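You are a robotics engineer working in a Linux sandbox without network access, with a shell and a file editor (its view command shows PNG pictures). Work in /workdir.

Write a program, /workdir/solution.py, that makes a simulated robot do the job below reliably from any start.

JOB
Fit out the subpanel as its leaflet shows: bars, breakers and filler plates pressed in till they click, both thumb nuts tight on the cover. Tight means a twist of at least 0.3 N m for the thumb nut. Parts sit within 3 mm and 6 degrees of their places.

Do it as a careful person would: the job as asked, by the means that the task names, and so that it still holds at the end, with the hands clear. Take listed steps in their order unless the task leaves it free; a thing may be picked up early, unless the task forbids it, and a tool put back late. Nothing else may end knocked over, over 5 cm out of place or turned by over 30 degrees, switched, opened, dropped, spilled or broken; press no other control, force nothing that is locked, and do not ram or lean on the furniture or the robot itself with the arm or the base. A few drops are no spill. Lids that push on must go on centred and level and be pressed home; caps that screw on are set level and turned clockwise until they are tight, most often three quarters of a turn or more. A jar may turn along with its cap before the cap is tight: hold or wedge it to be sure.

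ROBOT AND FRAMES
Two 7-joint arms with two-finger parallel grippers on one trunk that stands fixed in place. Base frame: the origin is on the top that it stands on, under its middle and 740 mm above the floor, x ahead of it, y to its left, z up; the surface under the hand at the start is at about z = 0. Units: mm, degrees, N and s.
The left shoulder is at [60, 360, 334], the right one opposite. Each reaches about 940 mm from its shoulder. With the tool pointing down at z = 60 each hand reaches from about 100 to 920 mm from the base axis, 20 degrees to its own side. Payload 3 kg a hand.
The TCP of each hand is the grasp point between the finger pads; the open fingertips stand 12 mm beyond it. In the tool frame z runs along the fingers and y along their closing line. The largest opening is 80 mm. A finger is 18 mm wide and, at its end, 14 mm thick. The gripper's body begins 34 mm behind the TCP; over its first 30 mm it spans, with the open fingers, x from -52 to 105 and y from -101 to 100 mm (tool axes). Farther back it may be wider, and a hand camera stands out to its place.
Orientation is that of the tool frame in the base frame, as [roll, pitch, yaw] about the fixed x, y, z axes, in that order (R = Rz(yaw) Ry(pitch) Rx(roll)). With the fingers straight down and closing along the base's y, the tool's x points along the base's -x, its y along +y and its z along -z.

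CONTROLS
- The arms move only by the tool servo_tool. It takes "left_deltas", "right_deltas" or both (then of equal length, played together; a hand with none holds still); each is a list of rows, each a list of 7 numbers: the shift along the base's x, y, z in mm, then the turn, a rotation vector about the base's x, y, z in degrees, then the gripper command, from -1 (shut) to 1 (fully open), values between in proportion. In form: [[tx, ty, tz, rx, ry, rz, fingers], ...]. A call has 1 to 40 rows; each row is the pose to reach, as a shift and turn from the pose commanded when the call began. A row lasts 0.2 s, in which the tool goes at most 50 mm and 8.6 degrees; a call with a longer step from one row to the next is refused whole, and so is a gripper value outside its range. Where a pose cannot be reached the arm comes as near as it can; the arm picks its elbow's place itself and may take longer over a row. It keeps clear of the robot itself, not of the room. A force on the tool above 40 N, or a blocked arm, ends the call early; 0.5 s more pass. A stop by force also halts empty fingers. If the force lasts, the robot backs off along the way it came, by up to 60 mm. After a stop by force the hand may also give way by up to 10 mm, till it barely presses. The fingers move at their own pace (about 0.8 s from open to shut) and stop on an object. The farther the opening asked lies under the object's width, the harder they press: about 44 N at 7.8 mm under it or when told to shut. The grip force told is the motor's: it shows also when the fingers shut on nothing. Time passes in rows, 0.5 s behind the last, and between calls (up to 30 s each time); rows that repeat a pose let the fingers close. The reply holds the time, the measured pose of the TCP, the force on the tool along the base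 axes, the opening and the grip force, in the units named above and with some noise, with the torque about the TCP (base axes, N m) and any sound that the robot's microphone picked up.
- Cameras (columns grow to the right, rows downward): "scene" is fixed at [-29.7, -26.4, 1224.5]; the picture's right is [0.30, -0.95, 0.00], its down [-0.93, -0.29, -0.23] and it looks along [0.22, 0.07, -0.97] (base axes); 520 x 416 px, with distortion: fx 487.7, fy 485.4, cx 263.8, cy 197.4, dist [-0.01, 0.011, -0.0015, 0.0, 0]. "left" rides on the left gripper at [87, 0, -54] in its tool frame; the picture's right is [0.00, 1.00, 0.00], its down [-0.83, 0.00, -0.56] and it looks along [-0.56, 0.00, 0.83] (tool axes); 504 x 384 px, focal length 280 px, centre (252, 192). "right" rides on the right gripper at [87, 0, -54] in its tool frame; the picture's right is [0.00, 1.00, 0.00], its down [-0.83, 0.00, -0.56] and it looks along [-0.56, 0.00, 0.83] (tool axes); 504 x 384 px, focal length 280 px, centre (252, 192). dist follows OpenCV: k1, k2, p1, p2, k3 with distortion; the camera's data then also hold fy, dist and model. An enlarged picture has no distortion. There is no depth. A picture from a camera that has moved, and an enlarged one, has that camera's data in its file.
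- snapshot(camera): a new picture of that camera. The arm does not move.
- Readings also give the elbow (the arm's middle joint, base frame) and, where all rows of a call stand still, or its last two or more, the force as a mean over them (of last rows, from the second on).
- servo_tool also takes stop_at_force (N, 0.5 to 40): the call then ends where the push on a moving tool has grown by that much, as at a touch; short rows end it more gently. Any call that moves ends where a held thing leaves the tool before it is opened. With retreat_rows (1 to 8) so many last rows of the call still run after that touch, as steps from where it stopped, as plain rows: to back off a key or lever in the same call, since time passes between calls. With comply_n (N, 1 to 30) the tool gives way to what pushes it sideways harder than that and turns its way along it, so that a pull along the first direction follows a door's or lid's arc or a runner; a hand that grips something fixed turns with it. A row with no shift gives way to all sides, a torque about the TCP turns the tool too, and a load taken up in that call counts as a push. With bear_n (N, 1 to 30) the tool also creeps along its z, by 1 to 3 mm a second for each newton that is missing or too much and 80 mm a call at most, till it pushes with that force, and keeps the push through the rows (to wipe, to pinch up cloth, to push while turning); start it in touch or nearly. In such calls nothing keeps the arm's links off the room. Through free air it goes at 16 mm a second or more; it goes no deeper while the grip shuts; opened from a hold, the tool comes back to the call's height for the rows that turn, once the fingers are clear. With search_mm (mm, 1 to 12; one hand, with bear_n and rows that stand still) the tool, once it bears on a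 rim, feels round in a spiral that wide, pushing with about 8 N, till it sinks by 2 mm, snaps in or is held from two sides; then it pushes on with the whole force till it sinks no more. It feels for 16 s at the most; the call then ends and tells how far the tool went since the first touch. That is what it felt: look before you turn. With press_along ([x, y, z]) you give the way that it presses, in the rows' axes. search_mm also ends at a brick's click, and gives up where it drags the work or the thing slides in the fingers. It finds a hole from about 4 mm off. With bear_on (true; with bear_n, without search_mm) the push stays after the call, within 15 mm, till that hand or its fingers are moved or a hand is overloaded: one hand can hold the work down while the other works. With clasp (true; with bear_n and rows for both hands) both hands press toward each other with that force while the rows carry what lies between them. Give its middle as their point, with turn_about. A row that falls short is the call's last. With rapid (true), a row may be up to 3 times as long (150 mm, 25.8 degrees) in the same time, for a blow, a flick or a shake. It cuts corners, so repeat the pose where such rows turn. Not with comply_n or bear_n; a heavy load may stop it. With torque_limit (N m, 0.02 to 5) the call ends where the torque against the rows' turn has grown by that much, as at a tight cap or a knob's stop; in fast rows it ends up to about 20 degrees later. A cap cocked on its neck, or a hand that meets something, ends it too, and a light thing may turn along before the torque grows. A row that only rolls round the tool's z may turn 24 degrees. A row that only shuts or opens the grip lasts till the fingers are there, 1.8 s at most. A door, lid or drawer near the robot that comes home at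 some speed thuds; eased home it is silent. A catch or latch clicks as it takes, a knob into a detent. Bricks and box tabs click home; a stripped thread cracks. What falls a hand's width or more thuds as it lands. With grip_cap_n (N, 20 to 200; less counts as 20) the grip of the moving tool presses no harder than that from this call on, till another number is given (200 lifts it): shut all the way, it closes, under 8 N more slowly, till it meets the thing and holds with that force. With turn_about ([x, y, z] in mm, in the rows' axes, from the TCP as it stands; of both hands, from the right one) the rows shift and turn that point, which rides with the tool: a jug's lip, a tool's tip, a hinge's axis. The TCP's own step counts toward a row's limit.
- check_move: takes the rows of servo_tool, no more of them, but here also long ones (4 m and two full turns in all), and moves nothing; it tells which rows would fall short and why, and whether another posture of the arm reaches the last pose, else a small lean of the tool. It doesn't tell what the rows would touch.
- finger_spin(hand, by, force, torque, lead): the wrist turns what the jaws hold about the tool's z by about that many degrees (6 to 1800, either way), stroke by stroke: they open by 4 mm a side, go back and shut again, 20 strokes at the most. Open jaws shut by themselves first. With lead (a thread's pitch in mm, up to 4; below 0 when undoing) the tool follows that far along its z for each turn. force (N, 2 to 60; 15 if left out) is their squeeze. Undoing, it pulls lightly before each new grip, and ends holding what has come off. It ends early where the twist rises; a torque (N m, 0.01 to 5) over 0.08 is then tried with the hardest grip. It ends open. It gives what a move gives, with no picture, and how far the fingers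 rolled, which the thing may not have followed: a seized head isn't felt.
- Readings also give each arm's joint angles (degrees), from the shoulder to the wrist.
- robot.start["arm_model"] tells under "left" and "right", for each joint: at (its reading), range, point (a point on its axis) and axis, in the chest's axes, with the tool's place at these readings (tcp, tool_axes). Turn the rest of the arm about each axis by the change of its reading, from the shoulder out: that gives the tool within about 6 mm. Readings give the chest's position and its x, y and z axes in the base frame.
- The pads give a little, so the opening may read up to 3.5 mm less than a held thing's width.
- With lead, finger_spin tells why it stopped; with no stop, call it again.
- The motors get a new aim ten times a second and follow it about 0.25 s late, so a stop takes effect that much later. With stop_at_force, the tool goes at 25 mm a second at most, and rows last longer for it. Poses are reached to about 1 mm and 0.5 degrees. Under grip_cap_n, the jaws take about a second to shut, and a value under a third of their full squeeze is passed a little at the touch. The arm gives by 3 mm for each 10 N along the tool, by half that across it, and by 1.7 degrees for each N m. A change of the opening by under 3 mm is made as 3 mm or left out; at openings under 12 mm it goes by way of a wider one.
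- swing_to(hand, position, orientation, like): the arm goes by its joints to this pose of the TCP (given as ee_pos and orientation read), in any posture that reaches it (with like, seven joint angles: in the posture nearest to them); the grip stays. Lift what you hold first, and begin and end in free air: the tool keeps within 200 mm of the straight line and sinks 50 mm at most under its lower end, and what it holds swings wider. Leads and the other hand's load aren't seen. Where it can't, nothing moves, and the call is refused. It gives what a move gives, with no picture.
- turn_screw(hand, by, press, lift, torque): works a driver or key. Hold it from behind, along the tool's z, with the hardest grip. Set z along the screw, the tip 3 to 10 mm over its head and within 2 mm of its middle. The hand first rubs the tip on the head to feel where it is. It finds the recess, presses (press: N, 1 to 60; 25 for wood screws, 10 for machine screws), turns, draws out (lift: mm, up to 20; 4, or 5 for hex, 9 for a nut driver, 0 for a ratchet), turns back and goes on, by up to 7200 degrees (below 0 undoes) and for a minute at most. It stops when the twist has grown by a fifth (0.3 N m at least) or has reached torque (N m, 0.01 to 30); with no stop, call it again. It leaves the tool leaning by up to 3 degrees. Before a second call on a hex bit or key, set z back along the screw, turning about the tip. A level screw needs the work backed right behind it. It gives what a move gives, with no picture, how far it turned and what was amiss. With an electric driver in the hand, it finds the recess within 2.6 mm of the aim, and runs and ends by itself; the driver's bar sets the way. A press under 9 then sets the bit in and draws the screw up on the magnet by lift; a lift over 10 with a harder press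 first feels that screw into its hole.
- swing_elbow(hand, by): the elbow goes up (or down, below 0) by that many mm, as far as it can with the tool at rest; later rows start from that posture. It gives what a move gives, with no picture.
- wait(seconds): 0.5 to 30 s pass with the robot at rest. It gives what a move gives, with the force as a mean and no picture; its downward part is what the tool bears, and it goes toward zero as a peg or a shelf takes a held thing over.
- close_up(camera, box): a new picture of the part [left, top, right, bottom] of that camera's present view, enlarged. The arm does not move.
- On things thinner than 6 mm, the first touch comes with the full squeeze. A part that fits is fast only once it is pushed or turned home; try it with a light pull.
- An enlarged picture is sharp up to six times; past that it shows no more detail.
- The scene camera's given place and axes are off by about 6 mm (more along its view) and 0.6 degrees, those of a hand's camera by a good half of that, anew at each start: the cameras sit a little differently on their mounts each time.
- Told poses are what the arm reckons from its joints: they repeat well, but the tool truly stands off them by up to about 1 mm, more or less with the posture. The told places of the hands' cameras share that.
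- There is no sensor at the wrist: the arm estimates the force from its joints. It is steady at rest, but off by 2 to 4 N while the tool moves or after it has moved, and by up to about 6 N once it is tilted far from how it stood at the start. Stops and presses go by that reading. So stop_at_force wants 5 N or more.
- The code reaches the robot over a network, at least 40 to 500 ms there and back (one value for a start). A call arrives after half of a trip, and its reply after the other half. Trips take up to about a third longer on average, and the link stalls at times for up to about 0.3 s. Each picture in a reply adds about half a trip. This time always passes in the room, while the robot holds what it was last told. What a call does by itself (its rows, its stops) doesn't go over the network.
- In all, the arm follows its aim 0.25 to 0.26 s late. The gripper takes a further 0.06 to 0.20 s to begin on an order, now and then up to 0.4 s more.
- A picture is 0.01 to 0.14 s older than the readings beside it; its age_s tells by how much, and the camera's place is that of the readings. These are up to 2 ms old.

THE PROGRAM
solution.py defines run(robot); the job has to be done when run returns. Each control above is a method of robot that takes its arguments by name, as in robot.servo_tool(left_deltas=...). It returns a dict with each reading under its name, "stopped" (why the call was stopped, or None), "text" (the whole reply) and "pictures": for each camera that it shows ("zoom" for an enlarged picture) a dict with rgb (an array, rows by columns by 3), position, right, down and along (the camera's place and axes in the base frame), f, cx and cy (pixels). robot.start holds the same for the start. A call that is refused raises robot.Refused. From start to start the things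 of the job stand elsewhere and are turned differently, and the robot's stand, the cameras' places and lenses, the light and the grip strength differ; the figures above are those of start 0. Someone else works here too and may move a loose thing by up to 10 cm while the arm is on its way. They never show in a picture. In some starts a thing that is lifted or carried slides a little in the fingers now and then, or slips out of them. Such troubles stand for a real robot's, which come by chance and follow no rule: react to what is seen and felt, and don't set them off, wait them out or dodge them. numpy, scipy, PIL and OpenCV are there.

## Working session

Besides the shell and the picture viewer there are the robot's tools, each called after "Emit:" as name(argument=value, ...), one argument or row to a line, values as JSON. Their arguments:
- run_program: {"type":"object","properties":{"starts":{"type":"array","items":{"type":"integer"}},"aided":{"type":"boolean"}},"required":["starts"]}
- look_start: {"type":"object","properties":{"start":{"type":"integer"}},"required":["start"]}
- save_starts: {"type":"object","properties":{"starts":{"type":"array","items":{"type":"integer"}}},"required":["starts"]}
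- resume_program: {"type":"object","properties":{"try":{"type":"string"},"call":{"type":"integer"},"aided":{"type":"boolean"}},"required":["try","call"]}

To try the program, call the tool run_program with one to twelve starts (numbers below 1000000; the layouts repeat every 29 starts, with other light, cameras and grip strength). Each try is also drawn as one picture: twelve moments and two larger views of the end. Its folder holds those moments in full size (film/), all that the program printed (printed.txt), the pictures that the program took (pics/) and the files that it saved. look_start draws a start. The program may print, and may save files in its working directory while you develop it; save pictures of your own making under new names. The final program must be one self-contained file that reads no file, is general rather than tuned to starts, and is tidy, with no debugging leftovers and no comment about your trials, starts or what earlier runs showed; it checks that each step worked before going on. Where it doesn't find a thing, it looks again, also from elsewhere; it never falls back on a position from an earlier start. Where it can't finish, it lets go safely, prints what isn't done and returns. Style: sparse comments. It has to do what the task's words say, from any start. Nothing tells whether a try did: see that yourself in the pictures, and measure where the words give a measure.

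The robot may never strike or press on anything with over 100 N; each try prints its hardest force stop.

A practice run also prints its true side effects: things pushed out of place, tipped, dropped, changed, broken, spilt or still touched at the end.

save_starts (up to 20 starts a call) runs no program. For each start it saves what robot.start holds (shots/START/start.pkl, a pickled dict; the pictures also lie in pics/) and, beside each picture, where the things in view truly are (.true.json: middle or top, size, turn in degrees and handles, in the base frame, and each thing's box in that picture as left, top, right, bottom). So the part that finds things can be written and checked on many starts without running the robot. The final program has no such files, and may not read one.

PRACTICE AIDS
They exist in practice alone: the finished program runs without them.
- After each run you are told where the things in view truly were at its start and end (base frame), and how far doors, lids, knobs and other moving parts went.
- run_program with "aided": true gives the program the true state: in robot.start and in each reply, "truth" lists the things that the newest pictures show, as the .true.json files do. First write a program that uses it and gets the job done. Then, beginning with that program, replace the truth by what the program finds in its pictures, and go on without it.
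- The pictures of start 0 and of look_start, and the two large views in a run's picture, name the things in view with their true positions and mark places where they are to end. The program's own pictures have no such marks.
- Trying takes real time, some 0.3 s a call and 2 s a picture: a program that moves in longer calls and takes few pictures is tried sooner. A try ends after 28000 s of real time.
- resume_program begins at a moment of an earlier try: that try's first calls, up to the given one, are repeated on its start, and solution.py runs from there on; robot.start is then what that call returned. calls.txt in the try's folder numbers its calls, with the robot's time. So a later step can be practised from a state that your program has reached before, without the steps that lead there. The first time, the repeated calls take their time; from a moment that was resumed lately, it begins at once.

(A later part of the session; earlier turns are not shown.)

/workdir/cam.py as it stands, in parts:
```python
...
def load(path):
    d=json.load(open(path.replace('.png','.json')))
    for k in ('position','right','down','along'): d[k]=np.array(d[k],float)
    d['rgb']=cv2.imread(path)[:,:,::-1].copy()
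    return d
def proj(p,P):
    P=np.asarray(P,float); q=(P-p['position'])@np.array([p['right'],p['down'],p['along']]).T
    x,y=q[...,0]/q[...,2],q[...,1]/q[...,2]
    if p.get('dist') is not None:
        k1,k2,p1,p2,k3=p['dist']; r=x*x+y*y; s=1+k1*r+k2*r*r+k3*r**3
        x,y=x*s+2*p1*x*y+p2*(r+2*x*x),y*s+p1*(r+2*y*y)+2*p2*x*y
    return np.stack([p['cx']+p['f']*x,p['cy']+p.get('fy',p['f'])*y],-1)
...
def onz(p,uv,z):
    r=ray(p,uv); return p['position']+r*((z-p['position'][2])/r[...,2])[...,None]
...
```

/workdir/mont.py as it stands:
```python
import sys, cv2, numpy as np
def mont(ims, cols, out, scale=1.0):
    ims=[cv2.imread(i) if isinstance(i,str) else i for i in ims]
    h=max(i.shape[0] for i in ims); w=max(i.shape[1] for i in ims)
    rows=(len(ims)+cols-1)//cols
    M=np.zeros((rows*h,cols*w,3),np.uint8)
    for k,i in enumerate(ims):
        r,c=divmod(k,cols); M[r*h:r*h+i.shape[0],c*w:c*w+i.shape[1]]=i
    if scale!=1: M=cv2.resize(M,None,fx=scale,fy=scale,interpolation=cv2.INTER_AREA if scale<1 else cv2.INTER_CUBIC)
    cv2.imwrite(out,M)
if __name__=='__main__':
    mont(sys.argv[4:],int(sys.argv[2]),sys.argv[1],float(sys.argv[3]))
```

View /workdir/tmp/a.png

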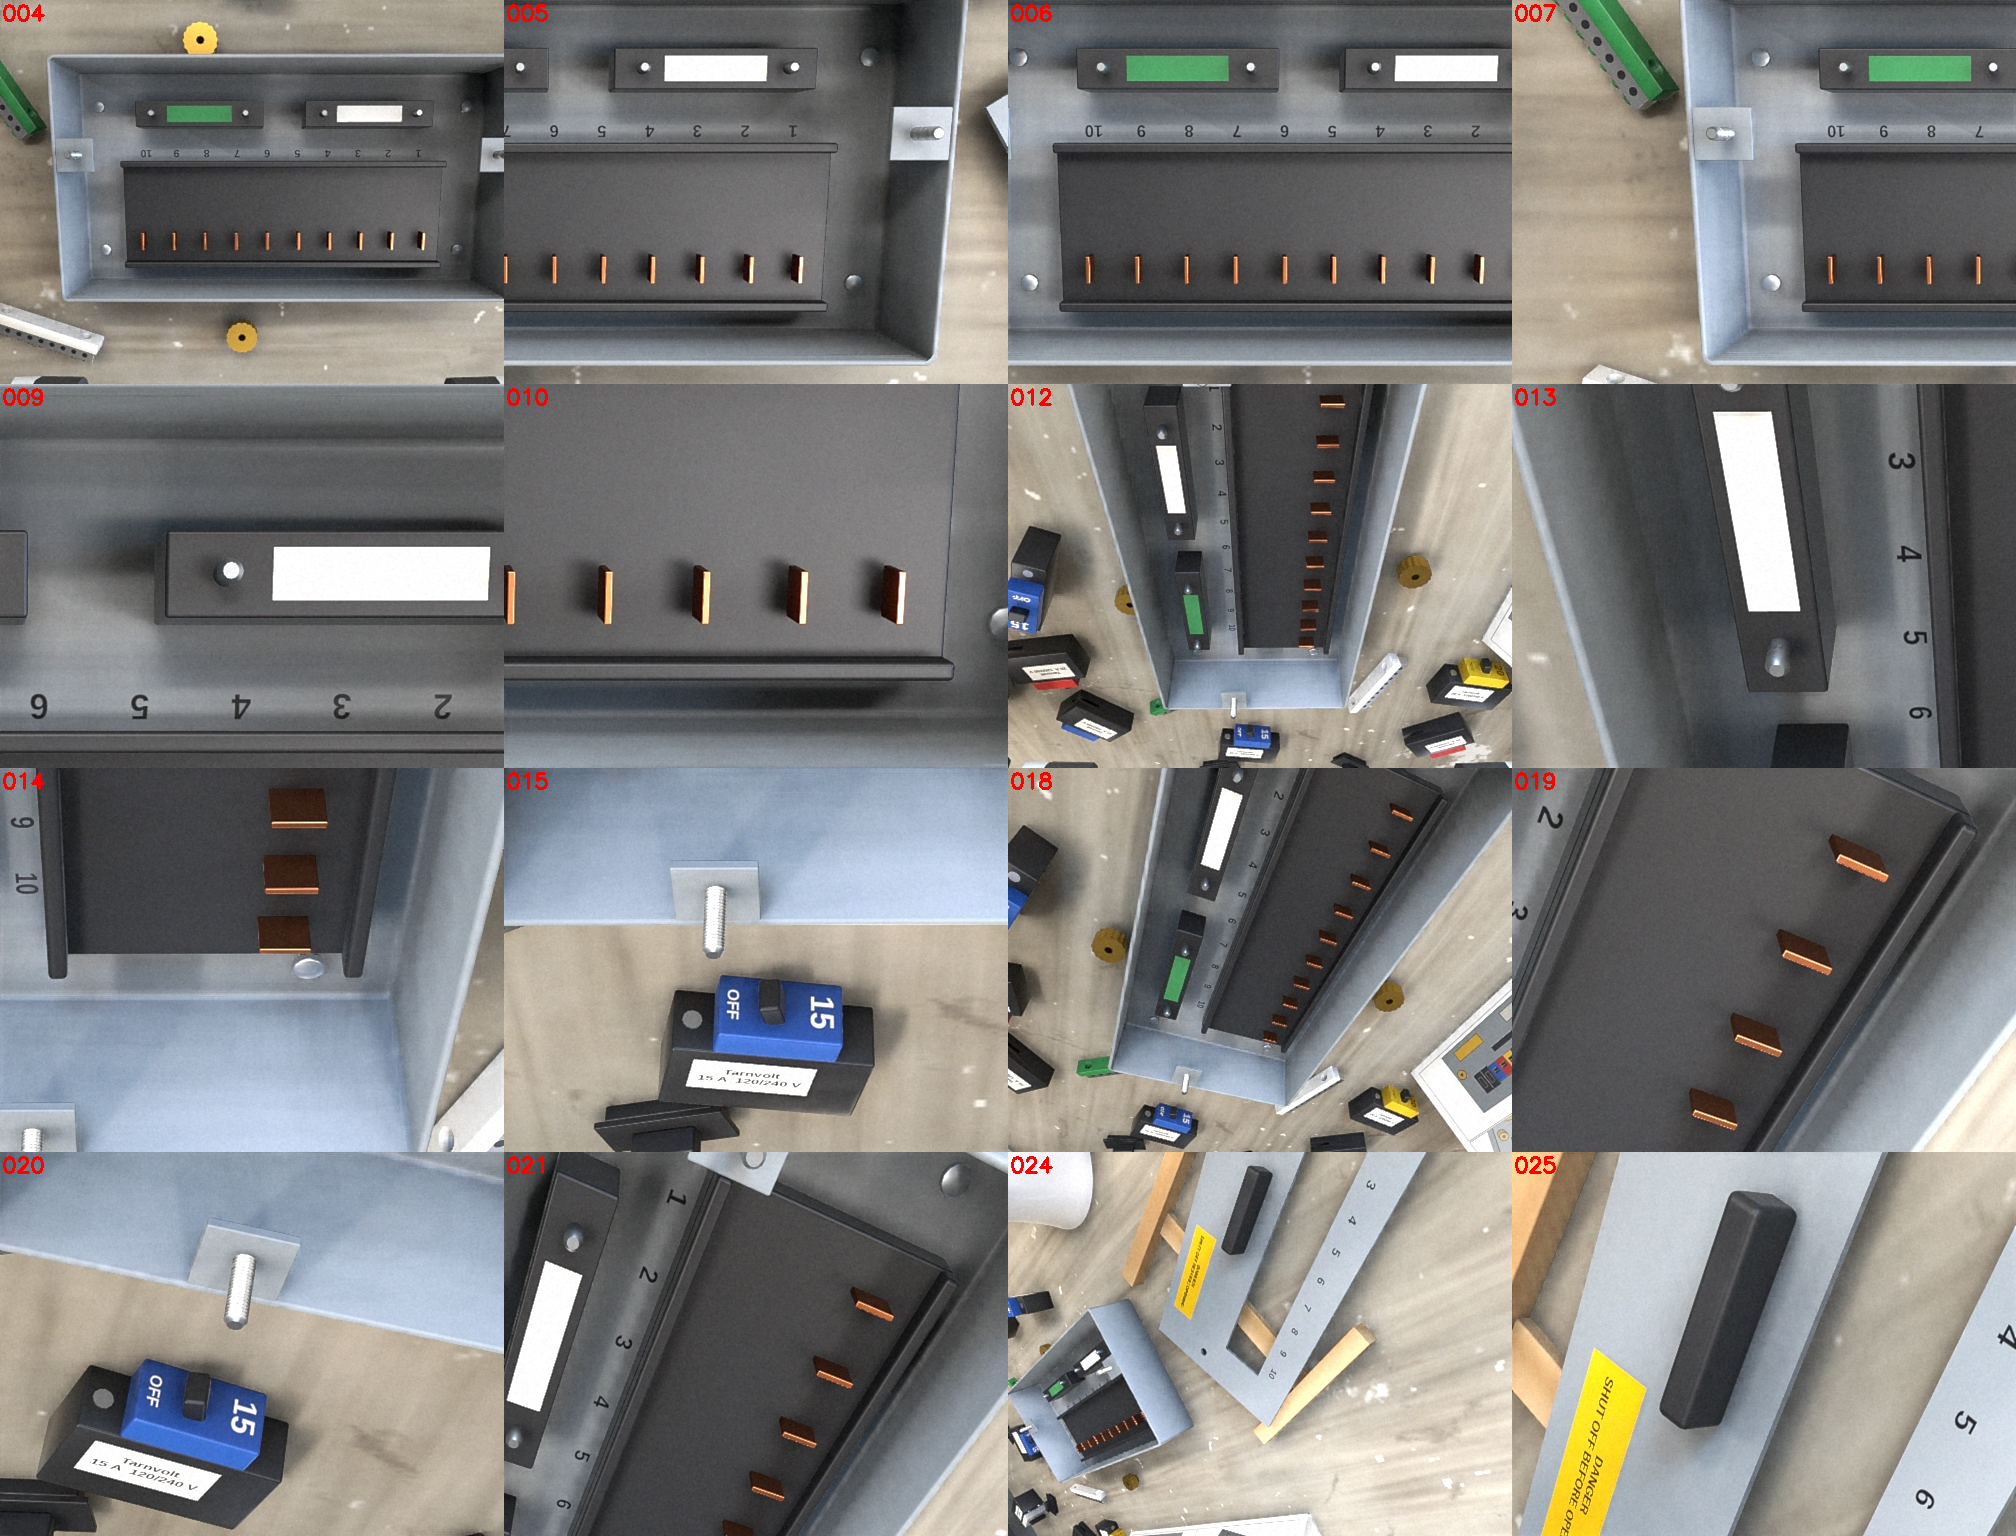

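View /workdir/tmp/b.png

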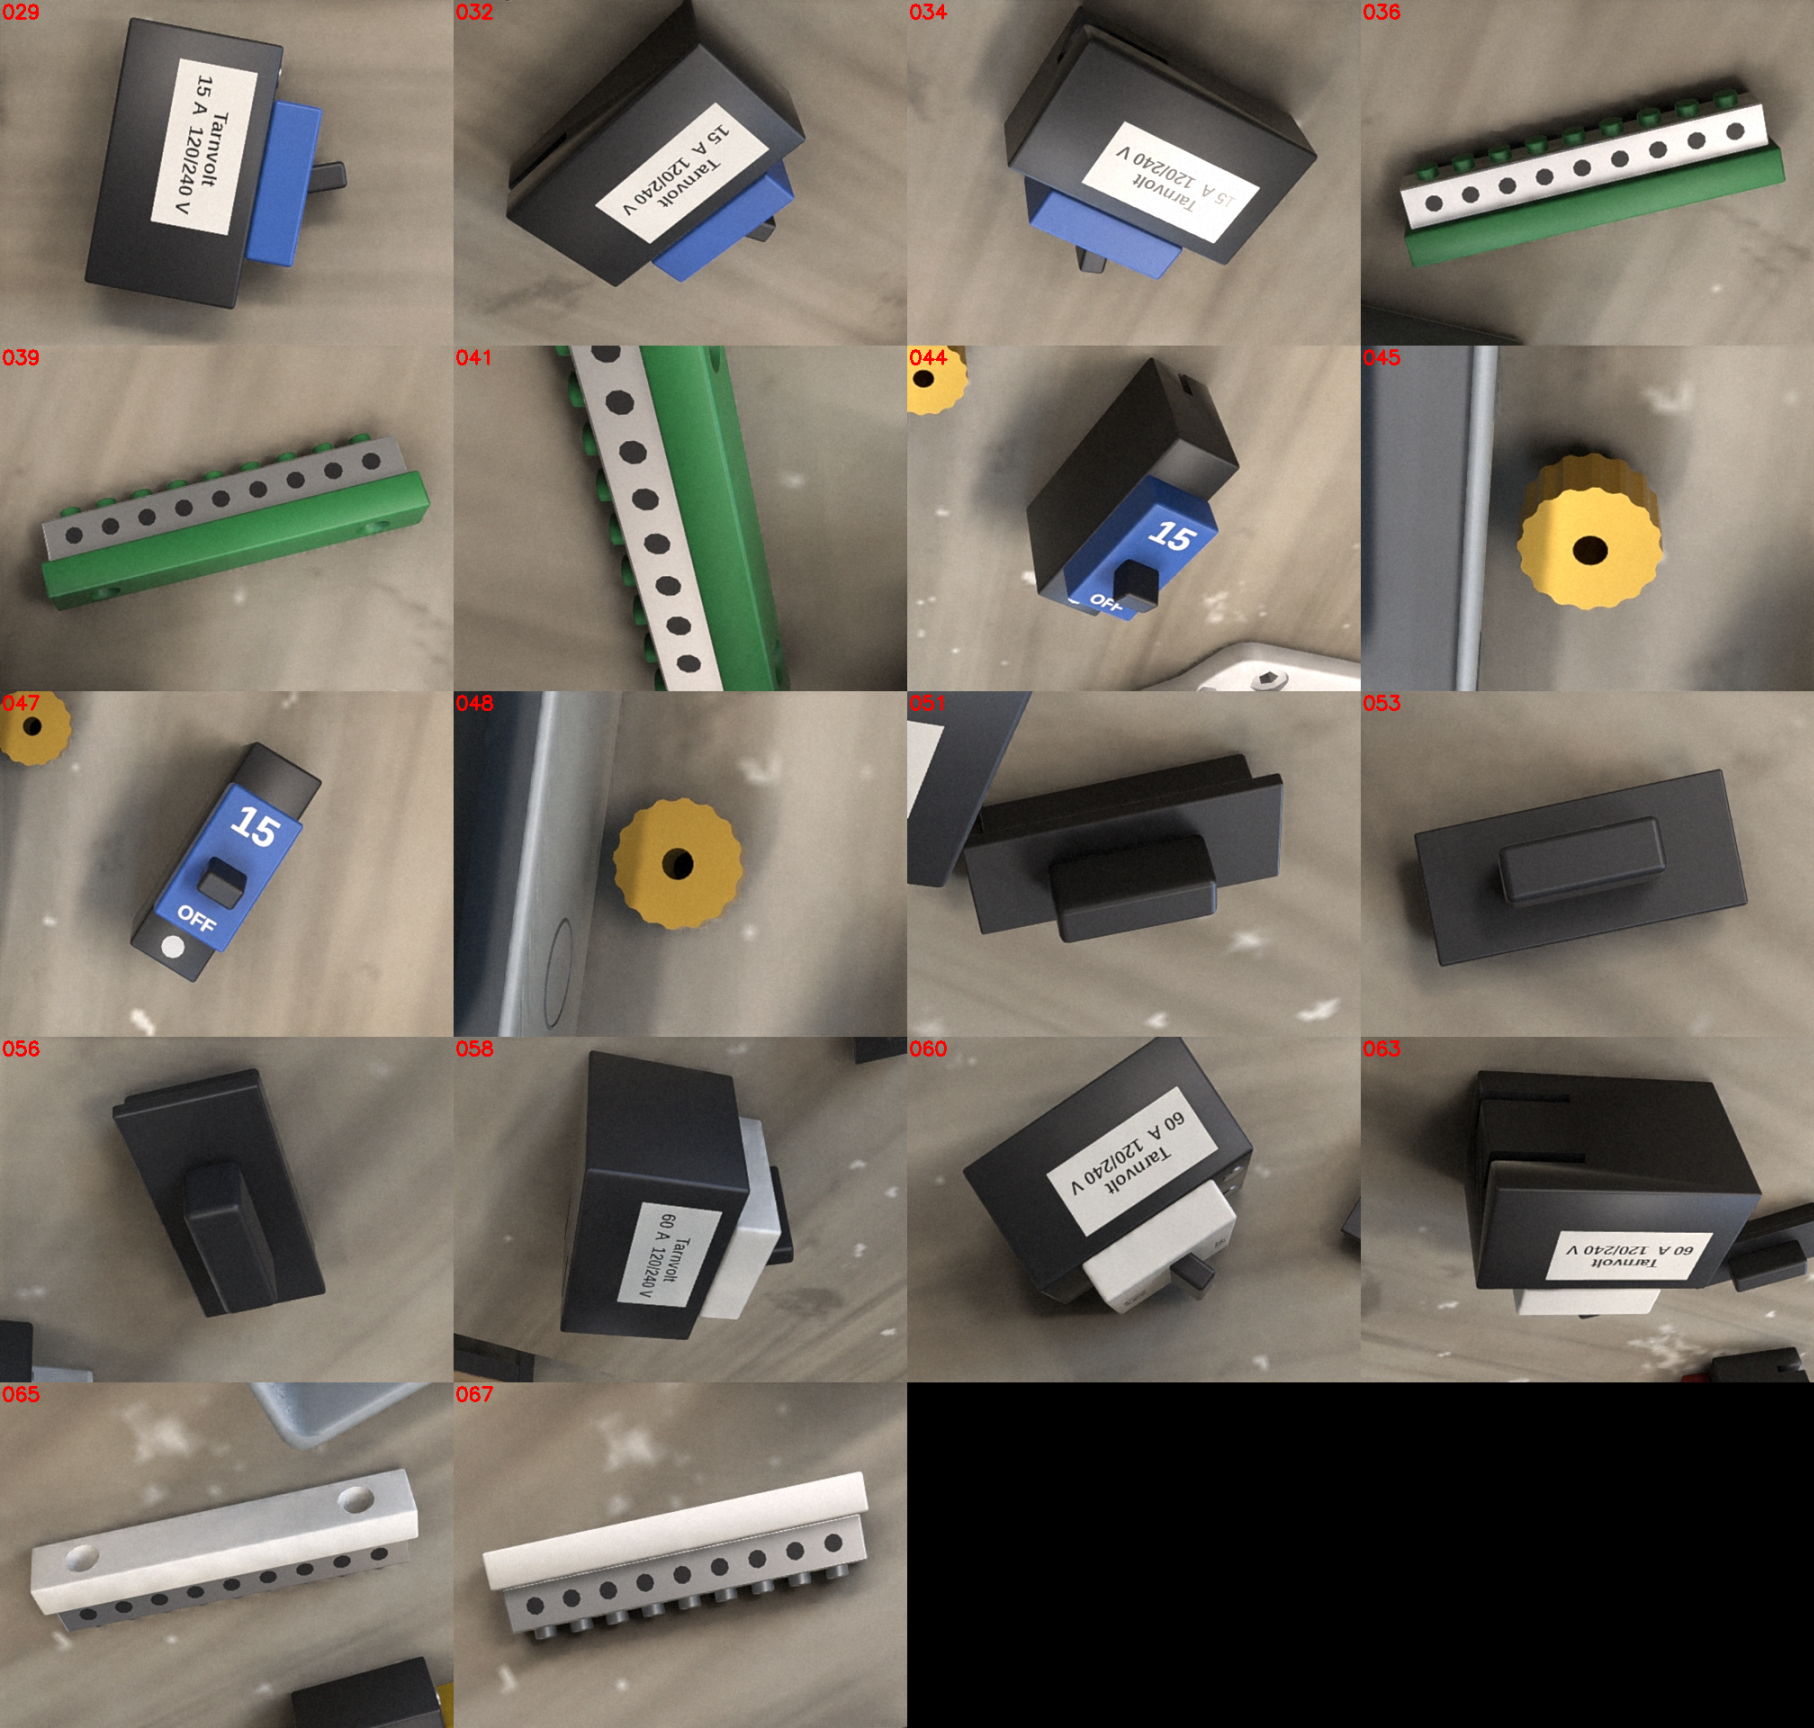

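```bash
cd /workdir && mkdir -p src
cat > src/a_head.py <<'E'
"""Fits out the subpanel with two arms: bars, breakers, cover, thumb nuts and filler plates."""
import itertools
from dataclasses import dataclass, field

import cv2
import numpy as np
from scipy.optimize import least_squares
from scipy.spatial.transform import Rotation

X, Y, Z = np.eye(3)
HANDS = ("left", "right")


# ---------------------------------------------------------------- poses (4 x 4, mm and degrees)

def shift(x=0.0, y=0.0, z=0.0):
    pose = np.eye(4)
    pose[:3, 3] = x, y, z
    return pose


def turn(axis, degrees=1.0):
    pose = np.eye(4)
    pose[:3, :3] = cv2.Rodrigues(np.radians(degrees) * np.asarray(axis, float))[0]
    return pose


def inverse(pose):
    out = np.eye(4)
    out[:3, :3] = pose[:3, :3].T
    out[:3, 3] = -pose[:3, :3].T @ pose[:3, 3]
    return out


def apply(pose, points):
    return np.asarray(points, float) @ pose[:3, :3].T + pose[:3, 3]


def between(start, end):
    """Shift and rotation vector, in base axes, that lead from one pose to the other."""
    spin = Rotation.from_matrix(end[:3, :3] @ start[:3, :3].T).as_rotvec(degrees=True)
    return np.r_[end[:3, 3] - start[:3, 3], spin]


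def stepped(pose, step):
    out = turn(step[3:]) @ pose
    out[:3, 3] = pose[:3, 3] + step[:3]
    return out


def apart(a, b):
    step = between(a, b)
    return np.linalg.norm(step[:3]), np.linalg.norm(step[3:])


def unit(v):
    v = np.asarray(v, float)
    return v / (np.linalg.norm(v, axis=-1, keepdims=True) + 1e-12)


DOWN = turn(Y, 180)
E
cat > src/b_kin.py <<'E'


# ---------------------------------------------------------------- kinematics

class Chain:
    """Forward and inverse kinematics of one arm, for many postures at once."""

    REST = np.array([0.0, -10, 0, 130, 0, 60, 0])

    def __init__(self, start, hand):
        model = start["arm_model"][hand]
        chest = shift(*start["chest position"])
        chest[:3, :3] = np.transpose(start["chest axes"])
        self.zero = np.array(model["at"])
        self.low, self.high = np.transpose(model["range"])
        self.points = apply(chest, model["point"])
        self.axes = unit(np.array(model["axis"]) @ chest[:3, :3].T)
        self.skews = np.cross(np.eye(3)[None], self.axes[:, None])
        tool = shift(*model["tcp"])
        tool[:3, :3] = np.transpose(model["tool_axes"])
        self.tool = chest @ tool

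    def forward(self, joints):
        """Tool poses, joint points and joint axes."""
        angles = np.radians(np.atleast_2d(joints) - self.zero)
        frame = np.tile(np.eye(4), (len(angles), 1, 1))
        points, axes = [], []
        for angle, point, axis, skew in zip(angles.T, self.points, self.axes, self.skews):
            points.append(frame[:, :3, :3] @ point + frame[:, :3, 3])
            axes.append(frame[:, :3, :3] @ axis)
            link = np.tile(np.eye(4), (len(angles), 1, 1))
            link[:, :3, :3] += np.sin(angle)[:, None, None] * skew + (1 - np.cos(angle))[:, None, None] * (skew @ skew)
            link[:, :3, 3] = point - link[:, :3, :3] @ point
            frame = frame @ link
        return frame @ self.tool, np.stack(points, 1), np.stack(axes, 1)

    def strain(self, joints):
        """How awkward the postures are, and the slope of that by joint."""
        over = np.maximum(0, joints - self.high + 25) + np.minimum(0, joints - self.low - 25)
        weights = np.array([0.3, 0, 1, 0, 0.3, 0, 0.03]) / 90 ** 2
        return ((over / 15) ** 2 + weights * joints ** 2).sum(-1), 2 * over / 15 ** 2 + 2 * weights * joints

    def solve(self, targets, seeds, rounds=60, ease=1.0):
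        """Postures for the targets, found from the seeds, and their strain (infinite where out of reach)."""
        targets = np.asarray(targets)
        joints = np.array(np.broadcast_to(seeds, (len(targets), 7)), float)
        for left in range(rounds, 0, -1):
            tools, points, axes = self.forward(joints)
            spin = Rotation.from_matrix(targets[:, :3, :3] @ tools[:, :3, :3].transpose(0, 2, 1)).as_rotvec()
            error = np.concatenate([(targets[:, :3, 3] - tools[:, :3, 3]) / 400, spin], 1)
            jacobian_t = np.concatenate([np.cross(axes, tools[:, None, :3, 3] - points) / 400, axes], 2)
            jacobian = jacobian_t.transpose(0, 2, 1)
            relax = np.radians(np.clip(-250 * ease * self.strain(joints)[1], -5, 5)) * (left > 6)
            rest = error - (jacobian @ relax[..., None])[..., 0]
            solved = np.linalg.solve(jacobian @ jacobian_t + 1e-3 * np.eye(6), rest[..., None])
            step = np.degrees((jacobian_t @ solved)[..., 0] + relax)
            step /= np.maximum(1, np.abs(step).max(1, keepdims=True) / 20)
            joints = np.clip(joints + step, self.low + 3, self.high - 3)
        reached = np.linalg.norm(error, axis=1) < 0.004
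        return joints, np.where(reached, self.strain(joints)[0], np.inf)

    def postures(self, targets):
        """The easiest posture for each target and its strain."""
        targets = np.asarray(targets)
        reach = targets[:, :2, 3] - self.points[0, :2]
        seeds = np.tile(self.REST, (3, len(targets), 1))
        seeds[..., 0] = np.clip(np.degrees(np.arctan2(reach[:, 1], reach[:, 0])) * np.sign(self.axes[0, 2]), -140, 140)
        seeds[..., 6] = (self.low[6] + self.high[6]) / 2 + np.array([[-110], [0], [110]])
        joints, strain = self.solve(np.tile(targets, (3, 1, 1)), seeds.reshape(-1, 7))
        best = strain.reshape(3, -1).argmin(0) * len(targets) + np.arange(len(targets))
        return joints[best], strain[best]
E
cat > src/x_probe.py <<'E'

LOG=open('log.txt','w')
def log(*a):
    with np.printoptions(precision=2,suppress=True,linewidth=200): print(*a,file=LOG,flush=True)
CAMERA = shift(87,0,-54); CAMERA[:3,:3]=np.array([[0, 1, 0], [-.8268, 0, -.5625], [-.5625, 0, .8268]]).T
class P:
    def __init__(s, robot):
        s.r=robot; s.last=robot.start; s.k={h:Chain(robot.start,h) for h in HANDS}; s.g={h:1. for h in HANDS}
    def pose(s,h):
        T=shift(*s.last[h+'_ee_pos']); T[:3,:3]=Rotation.from_euler('xyz',s.last[h+'_orientation'],degrees=True).as_matrix(); return T
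    def q(s,h): return np.array(s.last[h+'_joint angles'])
    def line(s,h,T,g=None,v=45,w=8,hold=0,**kw):
        if g is not None: s.g[h]=g
        d=between(s.pose(h),T); n=int(max(1,np.ceil(max(np.linalg.norm(d[:3])/v,np.linalg.norm(d[3:])/w))))
        rows=[[*map(float,d*min(k,n)/n),s.g[h]] for k in range(1,n+1+hold)]
        s.last=s.r.servo_tool(**{h+'_deltas':rows},**kw)
        log('line',h,s.last['t'],between(T,s.pose(h)),s.q(h),s.last['stopped'],s.last[h+'_wrist_force'],s.last[h+'_width'],s.extra())
        return s.last
    def extra(s):
        return [l for l in s.last['text'].split('\n') if not l.startswith(('t:','left_','right_','chest','left joints','right joints'))]
    def swing(s,h,T,q=None):
        if q is None:
            q,c=s.k[h].postures([T]); q=q[0]; log('plan',q,c)
        try:
            s.last=s.r.swing_to(hand=h,position=T[:3,3].tolist(),orientation=Rotation.from_matrix(T[:3,:3]).as_euler('xyz',degrees=True).tolist(),like=q.tolist())
        except s.r.Refused as e:
            log('refused',e); return False
        log('swing',h,s.last['t'],between(T,s.pose(h)),s.q(h),s.last['stopped'],'fk',between(s.k[h].forward(s.q(h))[0][0],s.pose(h)),s.extra())
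        return True
    def zoom(s,h,Pt,size):
        q=apply(inverse(s.pose(h)@CAMERA),Pt)
        u, v = 252 + 280.3 * q[0] / q[2], 192 + 280.3 * q[1] / q[2]
        hh = min(192, max(32, 280.3 * size / 2 / q[2])); hw = hh * 504 / 384
        u = np.clip(u, hw, 504 - hw); v = np.clip(v, hh, 384 - hh)
        return s.r.close_up(camera=h, box=[float(u - hw), float(v - hh), float(u + hw), float(v + hh)])
def campose(pos,yaw,tilt):
    T=turn(Z,yaw)@turn(Y,-tilt)@DOWN
    return shift(*(np.array(pos)-T[:3,:3]@CAMERA[:3,3]))@T
E
cat src/a_head.py src/b_kin.py src/x_probe.py > solution.py; cat >> solution.py <<'E'
def run(robot):
    b=P(robot)
    b.swing('right',shift(350,-450,400)@DOWN)
    b.line('left',shift(420,350,400)@DOWN)
    B=np.array([335,180,30.])
    for pos,yaw,tilt in [((300,180,400),0,-25),((335,330,330),-90,0),((335,30,330),80,0),((480,180,360),-180,-5),((335,180,330),-90,-28)]:
        b.swing('left',campose(pos,yaw,tilt))
        robot.snapshot(camera='left')
        for Pt in ([335,280,30],[335,80,30]): b.zoom('left',Pt,200)
    b.swing('left',shift(380,170,330)@turn(X,-56)@turn(Z,-90)@DOWN)
    b.swing('right',shift(380,-170,230)@DOWN)
    robot.snapshot(camera='left')
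    b.line('right',shift(380,-170,230)@turn(Z,90)@DOWN)
    robot.snapshot(camera='left')
    b.zoom('left',[380,-170,250],120)
    b.line('right',shift(380,-170,230)@turn(Z,180)@DOWN)
    robot.snapshot(camera='left')
    b.zoom('left',[380,-170,250],160)
    log(robot.check_move(right_deltas=[[0,k*20,0,0,0,0,1] for k in range(1,18)])['text'])
E
```

```text
(no output)
```

Emit:
run_program(
  starts=[29],
  aided=true,
)

```text
start 29: the program ran to its end; ended at 36 s after 32 calls; force stops 0; side effects: none; picture: runs/006_start29/film.png
truly, at the start (base frame, mm): subpanel cover middle [277.0, 601.0, 22.0], turned -58.0 degrees; white neutral bar middle [461.0, -9.0, 7.0], turned 71.0 degrees; green ground bar middle [247.0, -35.0, 7.0], turned 33.0 degrees; white main breaker middle [454.0, -308.0, 25.0], turned 40.0 degrees; blue breaker middle [145.0, 169.0, 35.0], turned 157.0 degrees; blue breaker middle [316.0, -134.0, 12.0], turned 99.0 degrees; yellow breaker middle [564.0, 4.0, 12.0], turned 96.0 degrees; red breaker middle [565.0, -130.0, 12.0], turned -36.0 degrees; blue breaker middle [122.0, -76.0, 12.0], turned -119.0 degrees; filler plate middle [458.0, -213.0, 11.0], turned 49.0 degrees; filler plate middle [271.0, -222.0, 11.0], turned -73.0 degrees; thumb nut middle [216.0, 134.0, 9.0], turned -91.0 degrees; thumb nut middle [460.0, 166.0, 9.0], turned 9.0 degrees; subpanel leaflet middle [652.0, 275.0, 133.0], turned -91.0 degrees; cover rest middle [310.0, 521.0, 9.0], turned -70.0 degrees
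truly, at the end (base frame, mm): subpanel cover middle [277.0, 601.0, 22.0], turned -58.0 degrees; white neutral bar middle [461.0, -9.0, 7.0], turned 71.0 degrees; green ground bar middle [247.0, -35.0, 7.0], turned 33.0 degrees; white main breaker middle [454.0, -308.0, 25.0], turned 40.0 degrees; red breaker middle [111.0, 35.0, 12.0], turned -62.0 degrees; blue breaker middle [145.0, 169.0, 35.0], turned 157.0 degrees; blue breaker middle [316.0, -134.0, 12.0], turned 99.0 degrees; yellow breaker middle [564.0, 4.0, 12.0], turned 96.0 degrees; red breaker middle [565.0, -130.0, 12.0], turned -36.0 degrees; blue breaker middle [122.0, -76.0, 12.0], turned -119.0 degrees; filler plate middle [458.0, -213.0, 11.0], turned 49.0 degrees; filler plate middle [271.0, -222.0, 11.0], turned -73.0 degrees; thumb nut middle [216.0, 134.0, 9.0], turned -91.0 degrees; thumb nut middle [460.0, 166.0, 9.0], turned 9.0 degrees; subpanel leaflet middle [652.0, 275.0, 133.0], turned -91.0 degrees
```

```bash
cd /workdir && ls runs/006_start29; cut -c1-420 runs/006_start29/log.txt; python3 - <<'E'
from mont import mont
import cv2,glob
fs=sorted(glob.glob('runs/006_start29/pics/*.png'))[3:]
def L(f):
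    i=cv2.imread(f); cv2.putText(i,f[-12:-9],(2,20),0,.7,(0,0,255),2); return i
print([f[-12:] for f in fs])
mont([L(f) for f in fs[-5:]+fs[3:4]],3,'tmp/a.png')
E
```

```text
calls.txt
film
film.png
log.txt
pics
printed.txt
solution.py
plan [ -9.97 -47.71  -5.63 149.75  -4.25  77.85 -12.87] [0.01]
swing right 2.3 [-0.7 -0.3  0.3  0.1  0.2 -0.1] [ -9.8 -47.7  -5.8 149.6  -4.4  78.1 -12.7] None fk [-0.29  0.01 -0.42  0.1   0.08 -0.01] []
line left 3.3 [-0.3 -0.3  0.   0.  -0.2  0.1] [  0.7 -36.3   0.8 142.9   0.5  73.1   1.2] None [1.9, 1.9, -0.8] 79.9 []
plan [ 20.09 -20.02   4.98 140.23  11.86  82.95  20.54] [0.02]
swing left 4.8 [-0.53 -0.1  -0.49  0.09  0.    0.06] [ 19.5 -20.1   5.6 140.3  12.   83.   20.5] None fk [ 0.07 -0.03 -0.35  0.   -0.01  0.02] []
plan [ 17.63 -43.54   5.78 165.93   4.72  57.55 -70.7 ] [1.31]
swing left 8.0 [ 0.2 -0.3  0.4 -0.1 -0.1 -0.1] [ 18.4 -43.5   5.  165.9   4.1  57.5 -70.3] None fk [ 0.02  0.02  0.03 -0.06 -0.05  0.03] []
plan [  4.14 -31.08  35.88 152.82  21.62  55.2  103.16] [0.65]
swing left 13.3 [-0.01  0.42  0.2   0.08 -0.12  0.2 ] [  3.6 -31.4  36.4 152.8  22.   55.3 103.1] None fk [-0.15  0.42 -0.45  0.09  0.02 -0.03] []
plan [  24.66  -29.41    4.24  154.19   -0.38   50.76 -151.33] [0.23]
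swing left 20.4 [-0.64  0.3  -0.02 -0.2  -0.1  -0.22] [  25.5  -29.6    3.4  154.4   -0.8   50.6 -151.2] None fk [-0.02  0.15 -0.05 -0.06  0.01 -0.  ] []
plan [ 37.19 -13.    11.44 145.73 -16.93  69.26 -32.98] [0.08]
swing left 24.3 [ 0.3   0.06  0.02  0.   -0.09 -0.05] [ 33.9 -13.3  14.7 145.9 -16.3  68.9 -33.6] None fk [ 0.35 -0.05  0.04  0.07  0.03  0.04] []
plan [  12.68  -34.91   -2.66  161.29   64.73   62.21 -116.97] [0.88]
swing left 27.5 [ 0.1  0.6 -0.3 -0.2 -0.   0.2] [  13.6  -35.    -3.6  161.5   64.6   61.7 -116.8] None fk [ 0.24  0.03  0.26 -0.03 -0.1  -0.04] []
plan [ 23.82 -21.91   7.3  158.11   3.94  43.7   27.76] [0.4]
swing right 29.2 [ 0.2  0.5 -0.9 -0.2 -0.   0.2] [ 23.2 -21.7   8.1 158.    4.1  43.7  27.5] None fk [ 0.13 -0.15 -0.11  0.   -0.03 -0.07] []
line right 32.4 [-0.2 -0.4  0.9 -0.   0.  -0.1] [ 37.1 -22.1  -6.8 158.1  -3.7  43.9 -56.5] None [0.5, -1.4, 0.2] 79.9 []
line right 35.7 [-0.5 -0.2 -0.1 -0.2  0.2  0.1] [  51.3  -23.2  -21.9  157.8  -12.2   44.8 -140.3] None [-0.8, 0.8, 0.4] 79.9 []
right hand would fall short: row 16, 17 (row 16: the arm would meet the other arm; short by 21.0 mm and 0.0 degrees; no clear posture reaches the last pose from here; it does with the tool turned by [15.0, 0.0, 0.0] degrees about the base axes)
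['004_left.png', '005_zoom.png', '006_zoom.png', '009_left.png', '010_zoom.png', '011_zoom.png', '014_left.png', '015_zoom.png', '016_zoom.png', '019_left.png', '020_zoom.png', '021_zoom.png', '023_left.png', '024_zoom.png', '025_zoom.png', '029_left.png', '031_left.png', '033_zoom.png', '035_left.png', '036_zoom.png']
```

View /workdir/tmp/a.png

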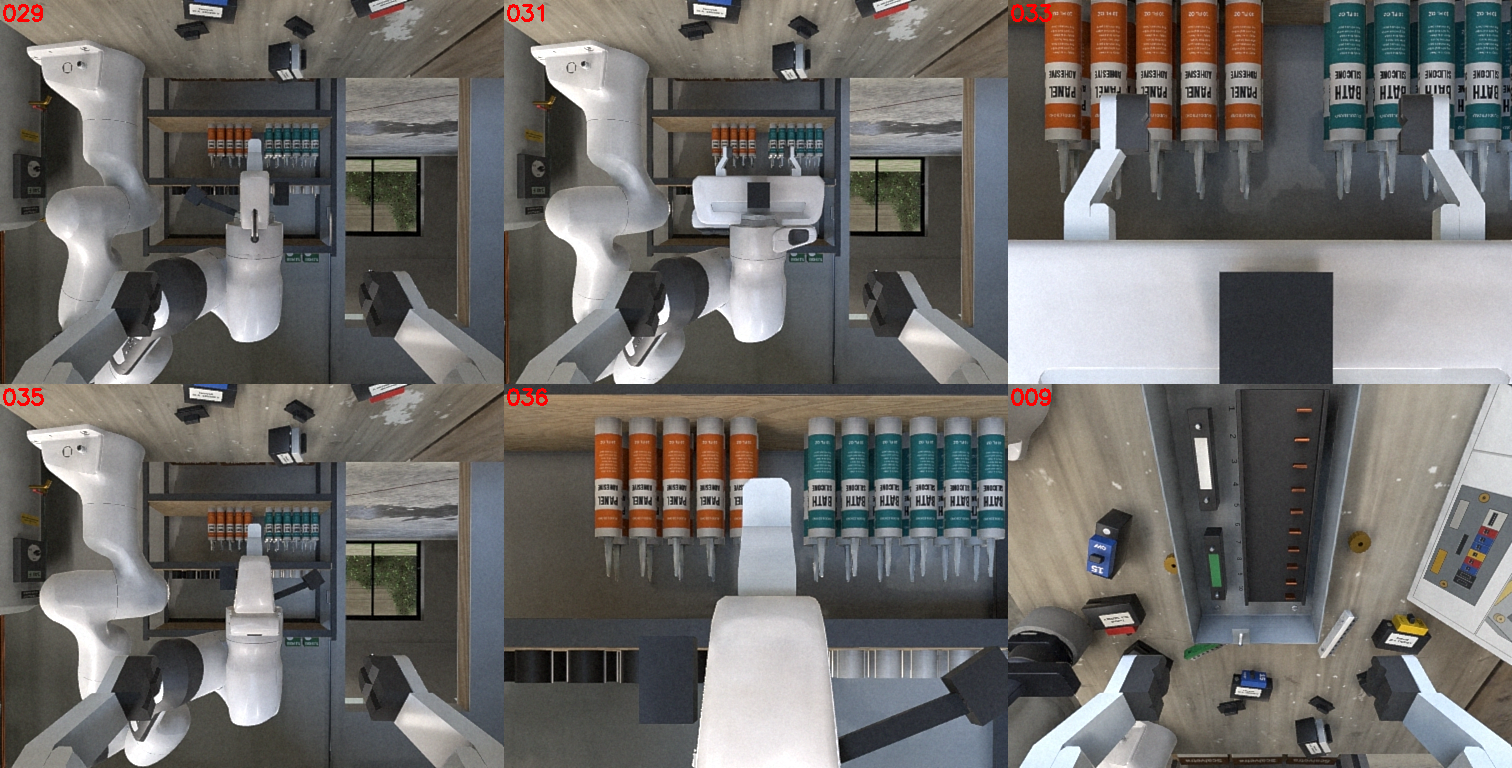

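```bash
cd /workdir && cat > ba.py <<'E'
from cam import *
import glob, itertools
from scipy.optimize import least_squares
from scipy.spatial.transform import Rotation as R_
def corr(p,d):
    q=dict(p); A=np.array([p['right'],p['down'],p['along']]).T
    q['position']=p['position']+A@d[:3]; B=A@R_.from_rotvec(d[3:6],degrees=True).as_matrix()
    q['right'],q['down'],q['along']=B.T; return q
def ba(ps):
    s=cv2.SIFT_create(contrastThreshold=.02)
    F=[s.detectAndCompute(cv2.cvtColor(p['rgb'],cv2.COLOR_RGB2GRAY),None) for p in ps]
    M=[]
    for i,j in itertools.combinations(range(len(ps)),2):
        if np.linalg.norm(ps[i]['position']-ps[j]['position'])<20 or F[i][1] is None or F[j][1] is None or len(F[j][1])<3: continue
        m=[a for a,b in cv2.BFMatcher().knnMatch(F[i][1],F[j][1],k=2) if a.distance<.75*b.distance]
        if not m: continue
        a=np.array([F[i][0][k.queryIdx].pt for k in m])+.25; b=np.array([F[j][0][k.trainIdx].pt for k in m])+.25
        ok=np.linalg.norm(onz(ps[i],a,0)-onz(ps[j],b,0),axis=1)<12
        if ok.any(): M.append((i,j,a[ok],b[ok]))
    def res(d):
        c=[corr(p,d) for p in ps]
        return np.concatenate([(onz(c[i],a,0)-onz(c[j],b,0))[:,:2].ravel() for i,j,a,b in M])
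    d=np.zeros(6)
    for f in (3,1,.5): d=least_squares(res,d,loss='cauchy',f_scale=f).x
    r=res(d); print(d.round(2),len(r),np.median(abs(r)))
    return d
if __name__=='__main__':
    dl=ba([load(f) for f in sorted(glob.glob('runs/006_start29/pics/*.png'))[3:18]])
    dr=ba([load(f) for f in sorted(glob.glob('runs/005_start29/pics/*zoom.png'))[16:]])
    np.save('tmp/cal29.npy',[dl,dr])
E
python3 ba.py; python3 - <<'E'
from ba import *
from mont import mont
dl,dr=np.load('tmp/cal29.npy')
fs=sorted(glob.glob('runs/006_start29/pics/*.png'))[3:18]
def L(f):
    i=cv2.imread(f); cv2.putText(i,f[-12:-9],(2,20),0,.7,(0,0,255),2); return i
mont([L(fs[i]) for i in (1,2,4,5,7,8,10,11,13)],3,'tmp/a.png')
E
```

```text
[-2.14 -1.95 -4.54 -0.15 -0.22  0.26] 1418 0.8192755053491396
[-0.67 -6.72  9.87 -1.95  0.05 -1.94] 138 2.298356807755688
```

View /workdir/tmp/a.png

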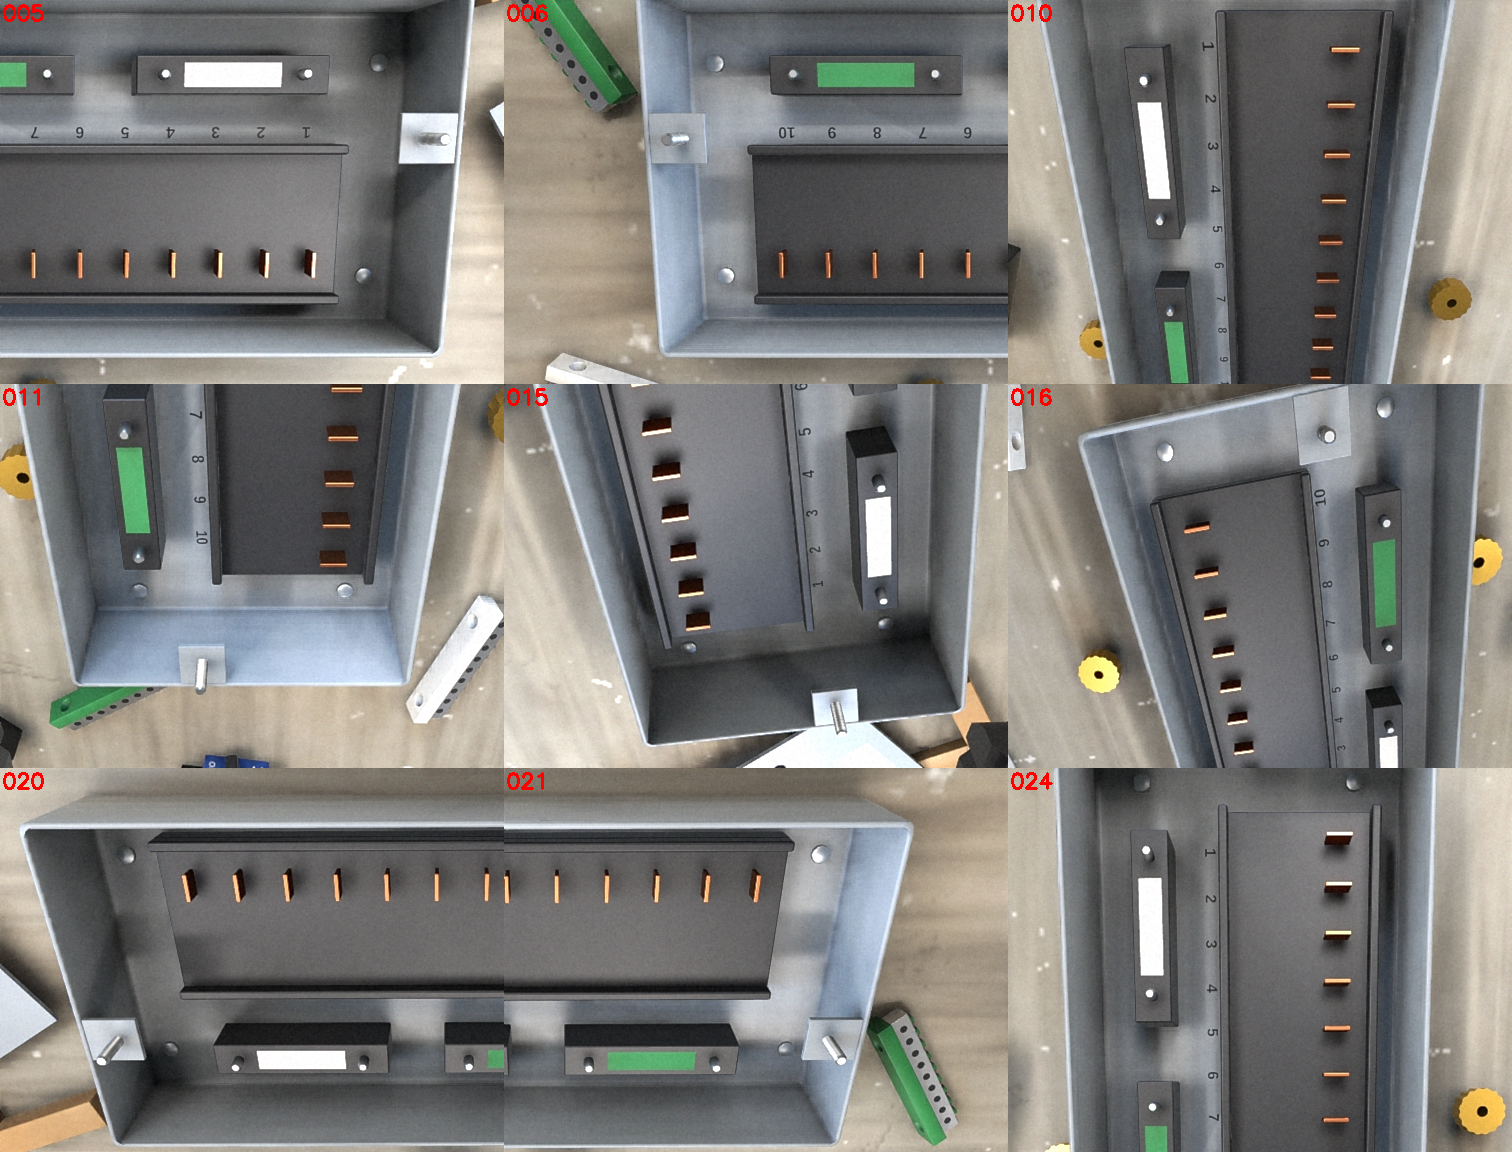

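```bash
cd /workdir && cat > tmp/tri1.py <<'E'
import sys; sys.path.insert(0,'.')
from ba import *
np.set_printoptions(precision=1,suppress=True)
fs=sorted(glob.glob('runs/006_start29/pics/*.png'))[3:18]
ps=[load(fs[i]) for i in (1,2,4,5,7,8,10,11,13)]
F={
'wl--':[(282,62),(1138,102),(891,575),(258,1069),(1138,878)],
'wl-+':[(282,87),(1161,102),(869,577),(257,1050),(1162,878)],
'wl+-':[(184,62),(1149,199),(890,496),(346,1069),(1140,975)],
'wl++':[(185,87),(1170,199),(866,497),(345,1050),(1163,975)],
'gl--':[(914,62),(116,448),(1396,626),(608,1070)],
'gl++':[(818,87),(149,533),(1373,541),(696,1051)],
'peg1':[(308,74),(1143,81),(883,601),(236,1068),(1146,850)],
'peg2':[(166,74),(1159,222),(881,488),(364,1068),(1150,994)],
'peg3':[(47,74),(935,74),(1388,648),(588,1068),(1153,1107)],
'peg4':[(793,74),(138,559),(1386,523),(718,1068)],
'stab1':[(313,265),(1346,50),(699,628),(188,889),(1340,834)],
'stab10':[(781,265),(334,565),(1197,529),(758,889)],
'stud1':[(444,139),(841,732),(102,1061)],
'stud2':[(668,139),(201,691),(1329,436),(841,1061)],
'tab1++':[(399,164),(812,691),(134,1018)],
'tab1+-':[(401,113),(857,688),(140,1059)],
'tab2-+':[(707,163),(225,646),(1296,464),(809,1018)],
'rim-+':[(440,355),(647,746),(21,826)],
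'rim++':[(662,357),(408,686),(1080,437),(912,824)],
'rim--':[(965,711),(118,1146)],
'rim+-':[(76,686),(833,1148)],
'rail-+':[(338,301),(1389,12),(668,649),(149,846),(1377,805)],
'rail--':[(348,149),(1220,12),(810,629),(181,995),(1222,805)],
'rail++':[(756,301),(368,584),(1154,504),(794,846)],
'rail+-':[(749,150),(217,584),(1306,474),(770,995)],
'plate--':[(1228,812),(804,620),(341,155)],
'plate-+':[(1370,812),(677,636),(334,294)],
'n1':[(306,133),(1209,46),(818,584),(1211,853)],
'n10':[(787,133),(201,538),(1320,497)],
}
O={k:[((v//384)*3+u//504,np.array([u%504+.5,v%384+.5])) for u,v in l] for k,l in F.items()}
def pts(d):
    c=[corr(p,d) for p in ps]
    P={k:tri([(c[i],uv) for i,uv in l]) for k,l in O.items()}
    return P,{k:np.array([proj(c[i],P[k])-uv for i,uv in l]) for k,l in O.items()}
d=least_squares(lambda d:np.concatenate([r.ravel() for r in pts(d)[1].values()]),np.zeros(6),loss='soft_l1').x
print(d.round(2).tolist())
P,r=pts(d)
o=(P['stud1']+P['stud2'])/2*[1,1,0]; ex=P['stud2']-P['stud1']; ex[2]=0; ex/=np.linalg.norm(ex); A=np.array([ex,np.cross([0,0,1],ex),[0,0,1]])
c=np.mean([P[k] for k in P if k.startswith('rim')],0)*[1,1,0]
print(o,ex,c,np.degrees(np.arctan2(ex[1],ex[0])))
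for k in P: print(k,A@(P[k]-c),abs(r[k]).max().round(1))
E
python3 tmp/tri1.py
```

```text
[-1.77, -0.48, -6.78, 0.04, -0.35, 0.4]
[305.2 200.4   0. ] [-0. -1.  0.] [325.5 201.2   0. ] -90.4887274254506
wl-- [-90.1 -58.1  30.1] 1.1
wl-+ [-90.1 -46.   29.5] 0.8
wl+- [-39.7 -58.3  30.2] 1.1
wl++ [-39.7 -46.3  28.9] 1.4
gl-- [ 41.5 -58.   31. ] 1.3
gl++ [ 92.  -46.4  28.9] 0.6
peg1 [-100.6  -52.1   38.2] 1.0
peg2 [-28.7 -52.   38.3] 0.9
peg3 [ 30.7 -51.8  37.7] 1.0
peg4 [102.8 -52.1  37.4] 1.1
stab1 [-112.7   48.5   27.6] 0.9
stab10 [114.9  48.5  27.3] 0.7
stud1 [-149.4  -20.3   80.5] 1.4
stud2 [151.3 -20.3  80.9] 1.1
tab1++ [-139.8   -8.3   59.2] 0.6
tab1+- [-140.3  -32.3   60. ] 3.1
tab2-+ [140.8  -8.   60.1] 2.4
rim-+ [-167.1   87.7   61.1] 0.2
rim++ [168.4  88.   62. ] 1.5
rim-- [-166.1  -89.    61.6] 0.7
rim+- [164.8 -86.6  65.4] 0.4
rail-+ [-128.8   69.    24.4] 0.7
rail-- [-129.3  -13.8   22.9] 0.8
rail++ [130.7  69.   23.9] 0.8
rail+- [130.9 -13.6  23.2] 0.7
plate-- [-129.1  -10.9   15.2] 1.1
plate-+ [-129.2   65.8   15.5] 3.5
n1 [-113.4  -21.9    2.8] 0.6
n10 [114.8 -22.3   3. ] 0.5
```

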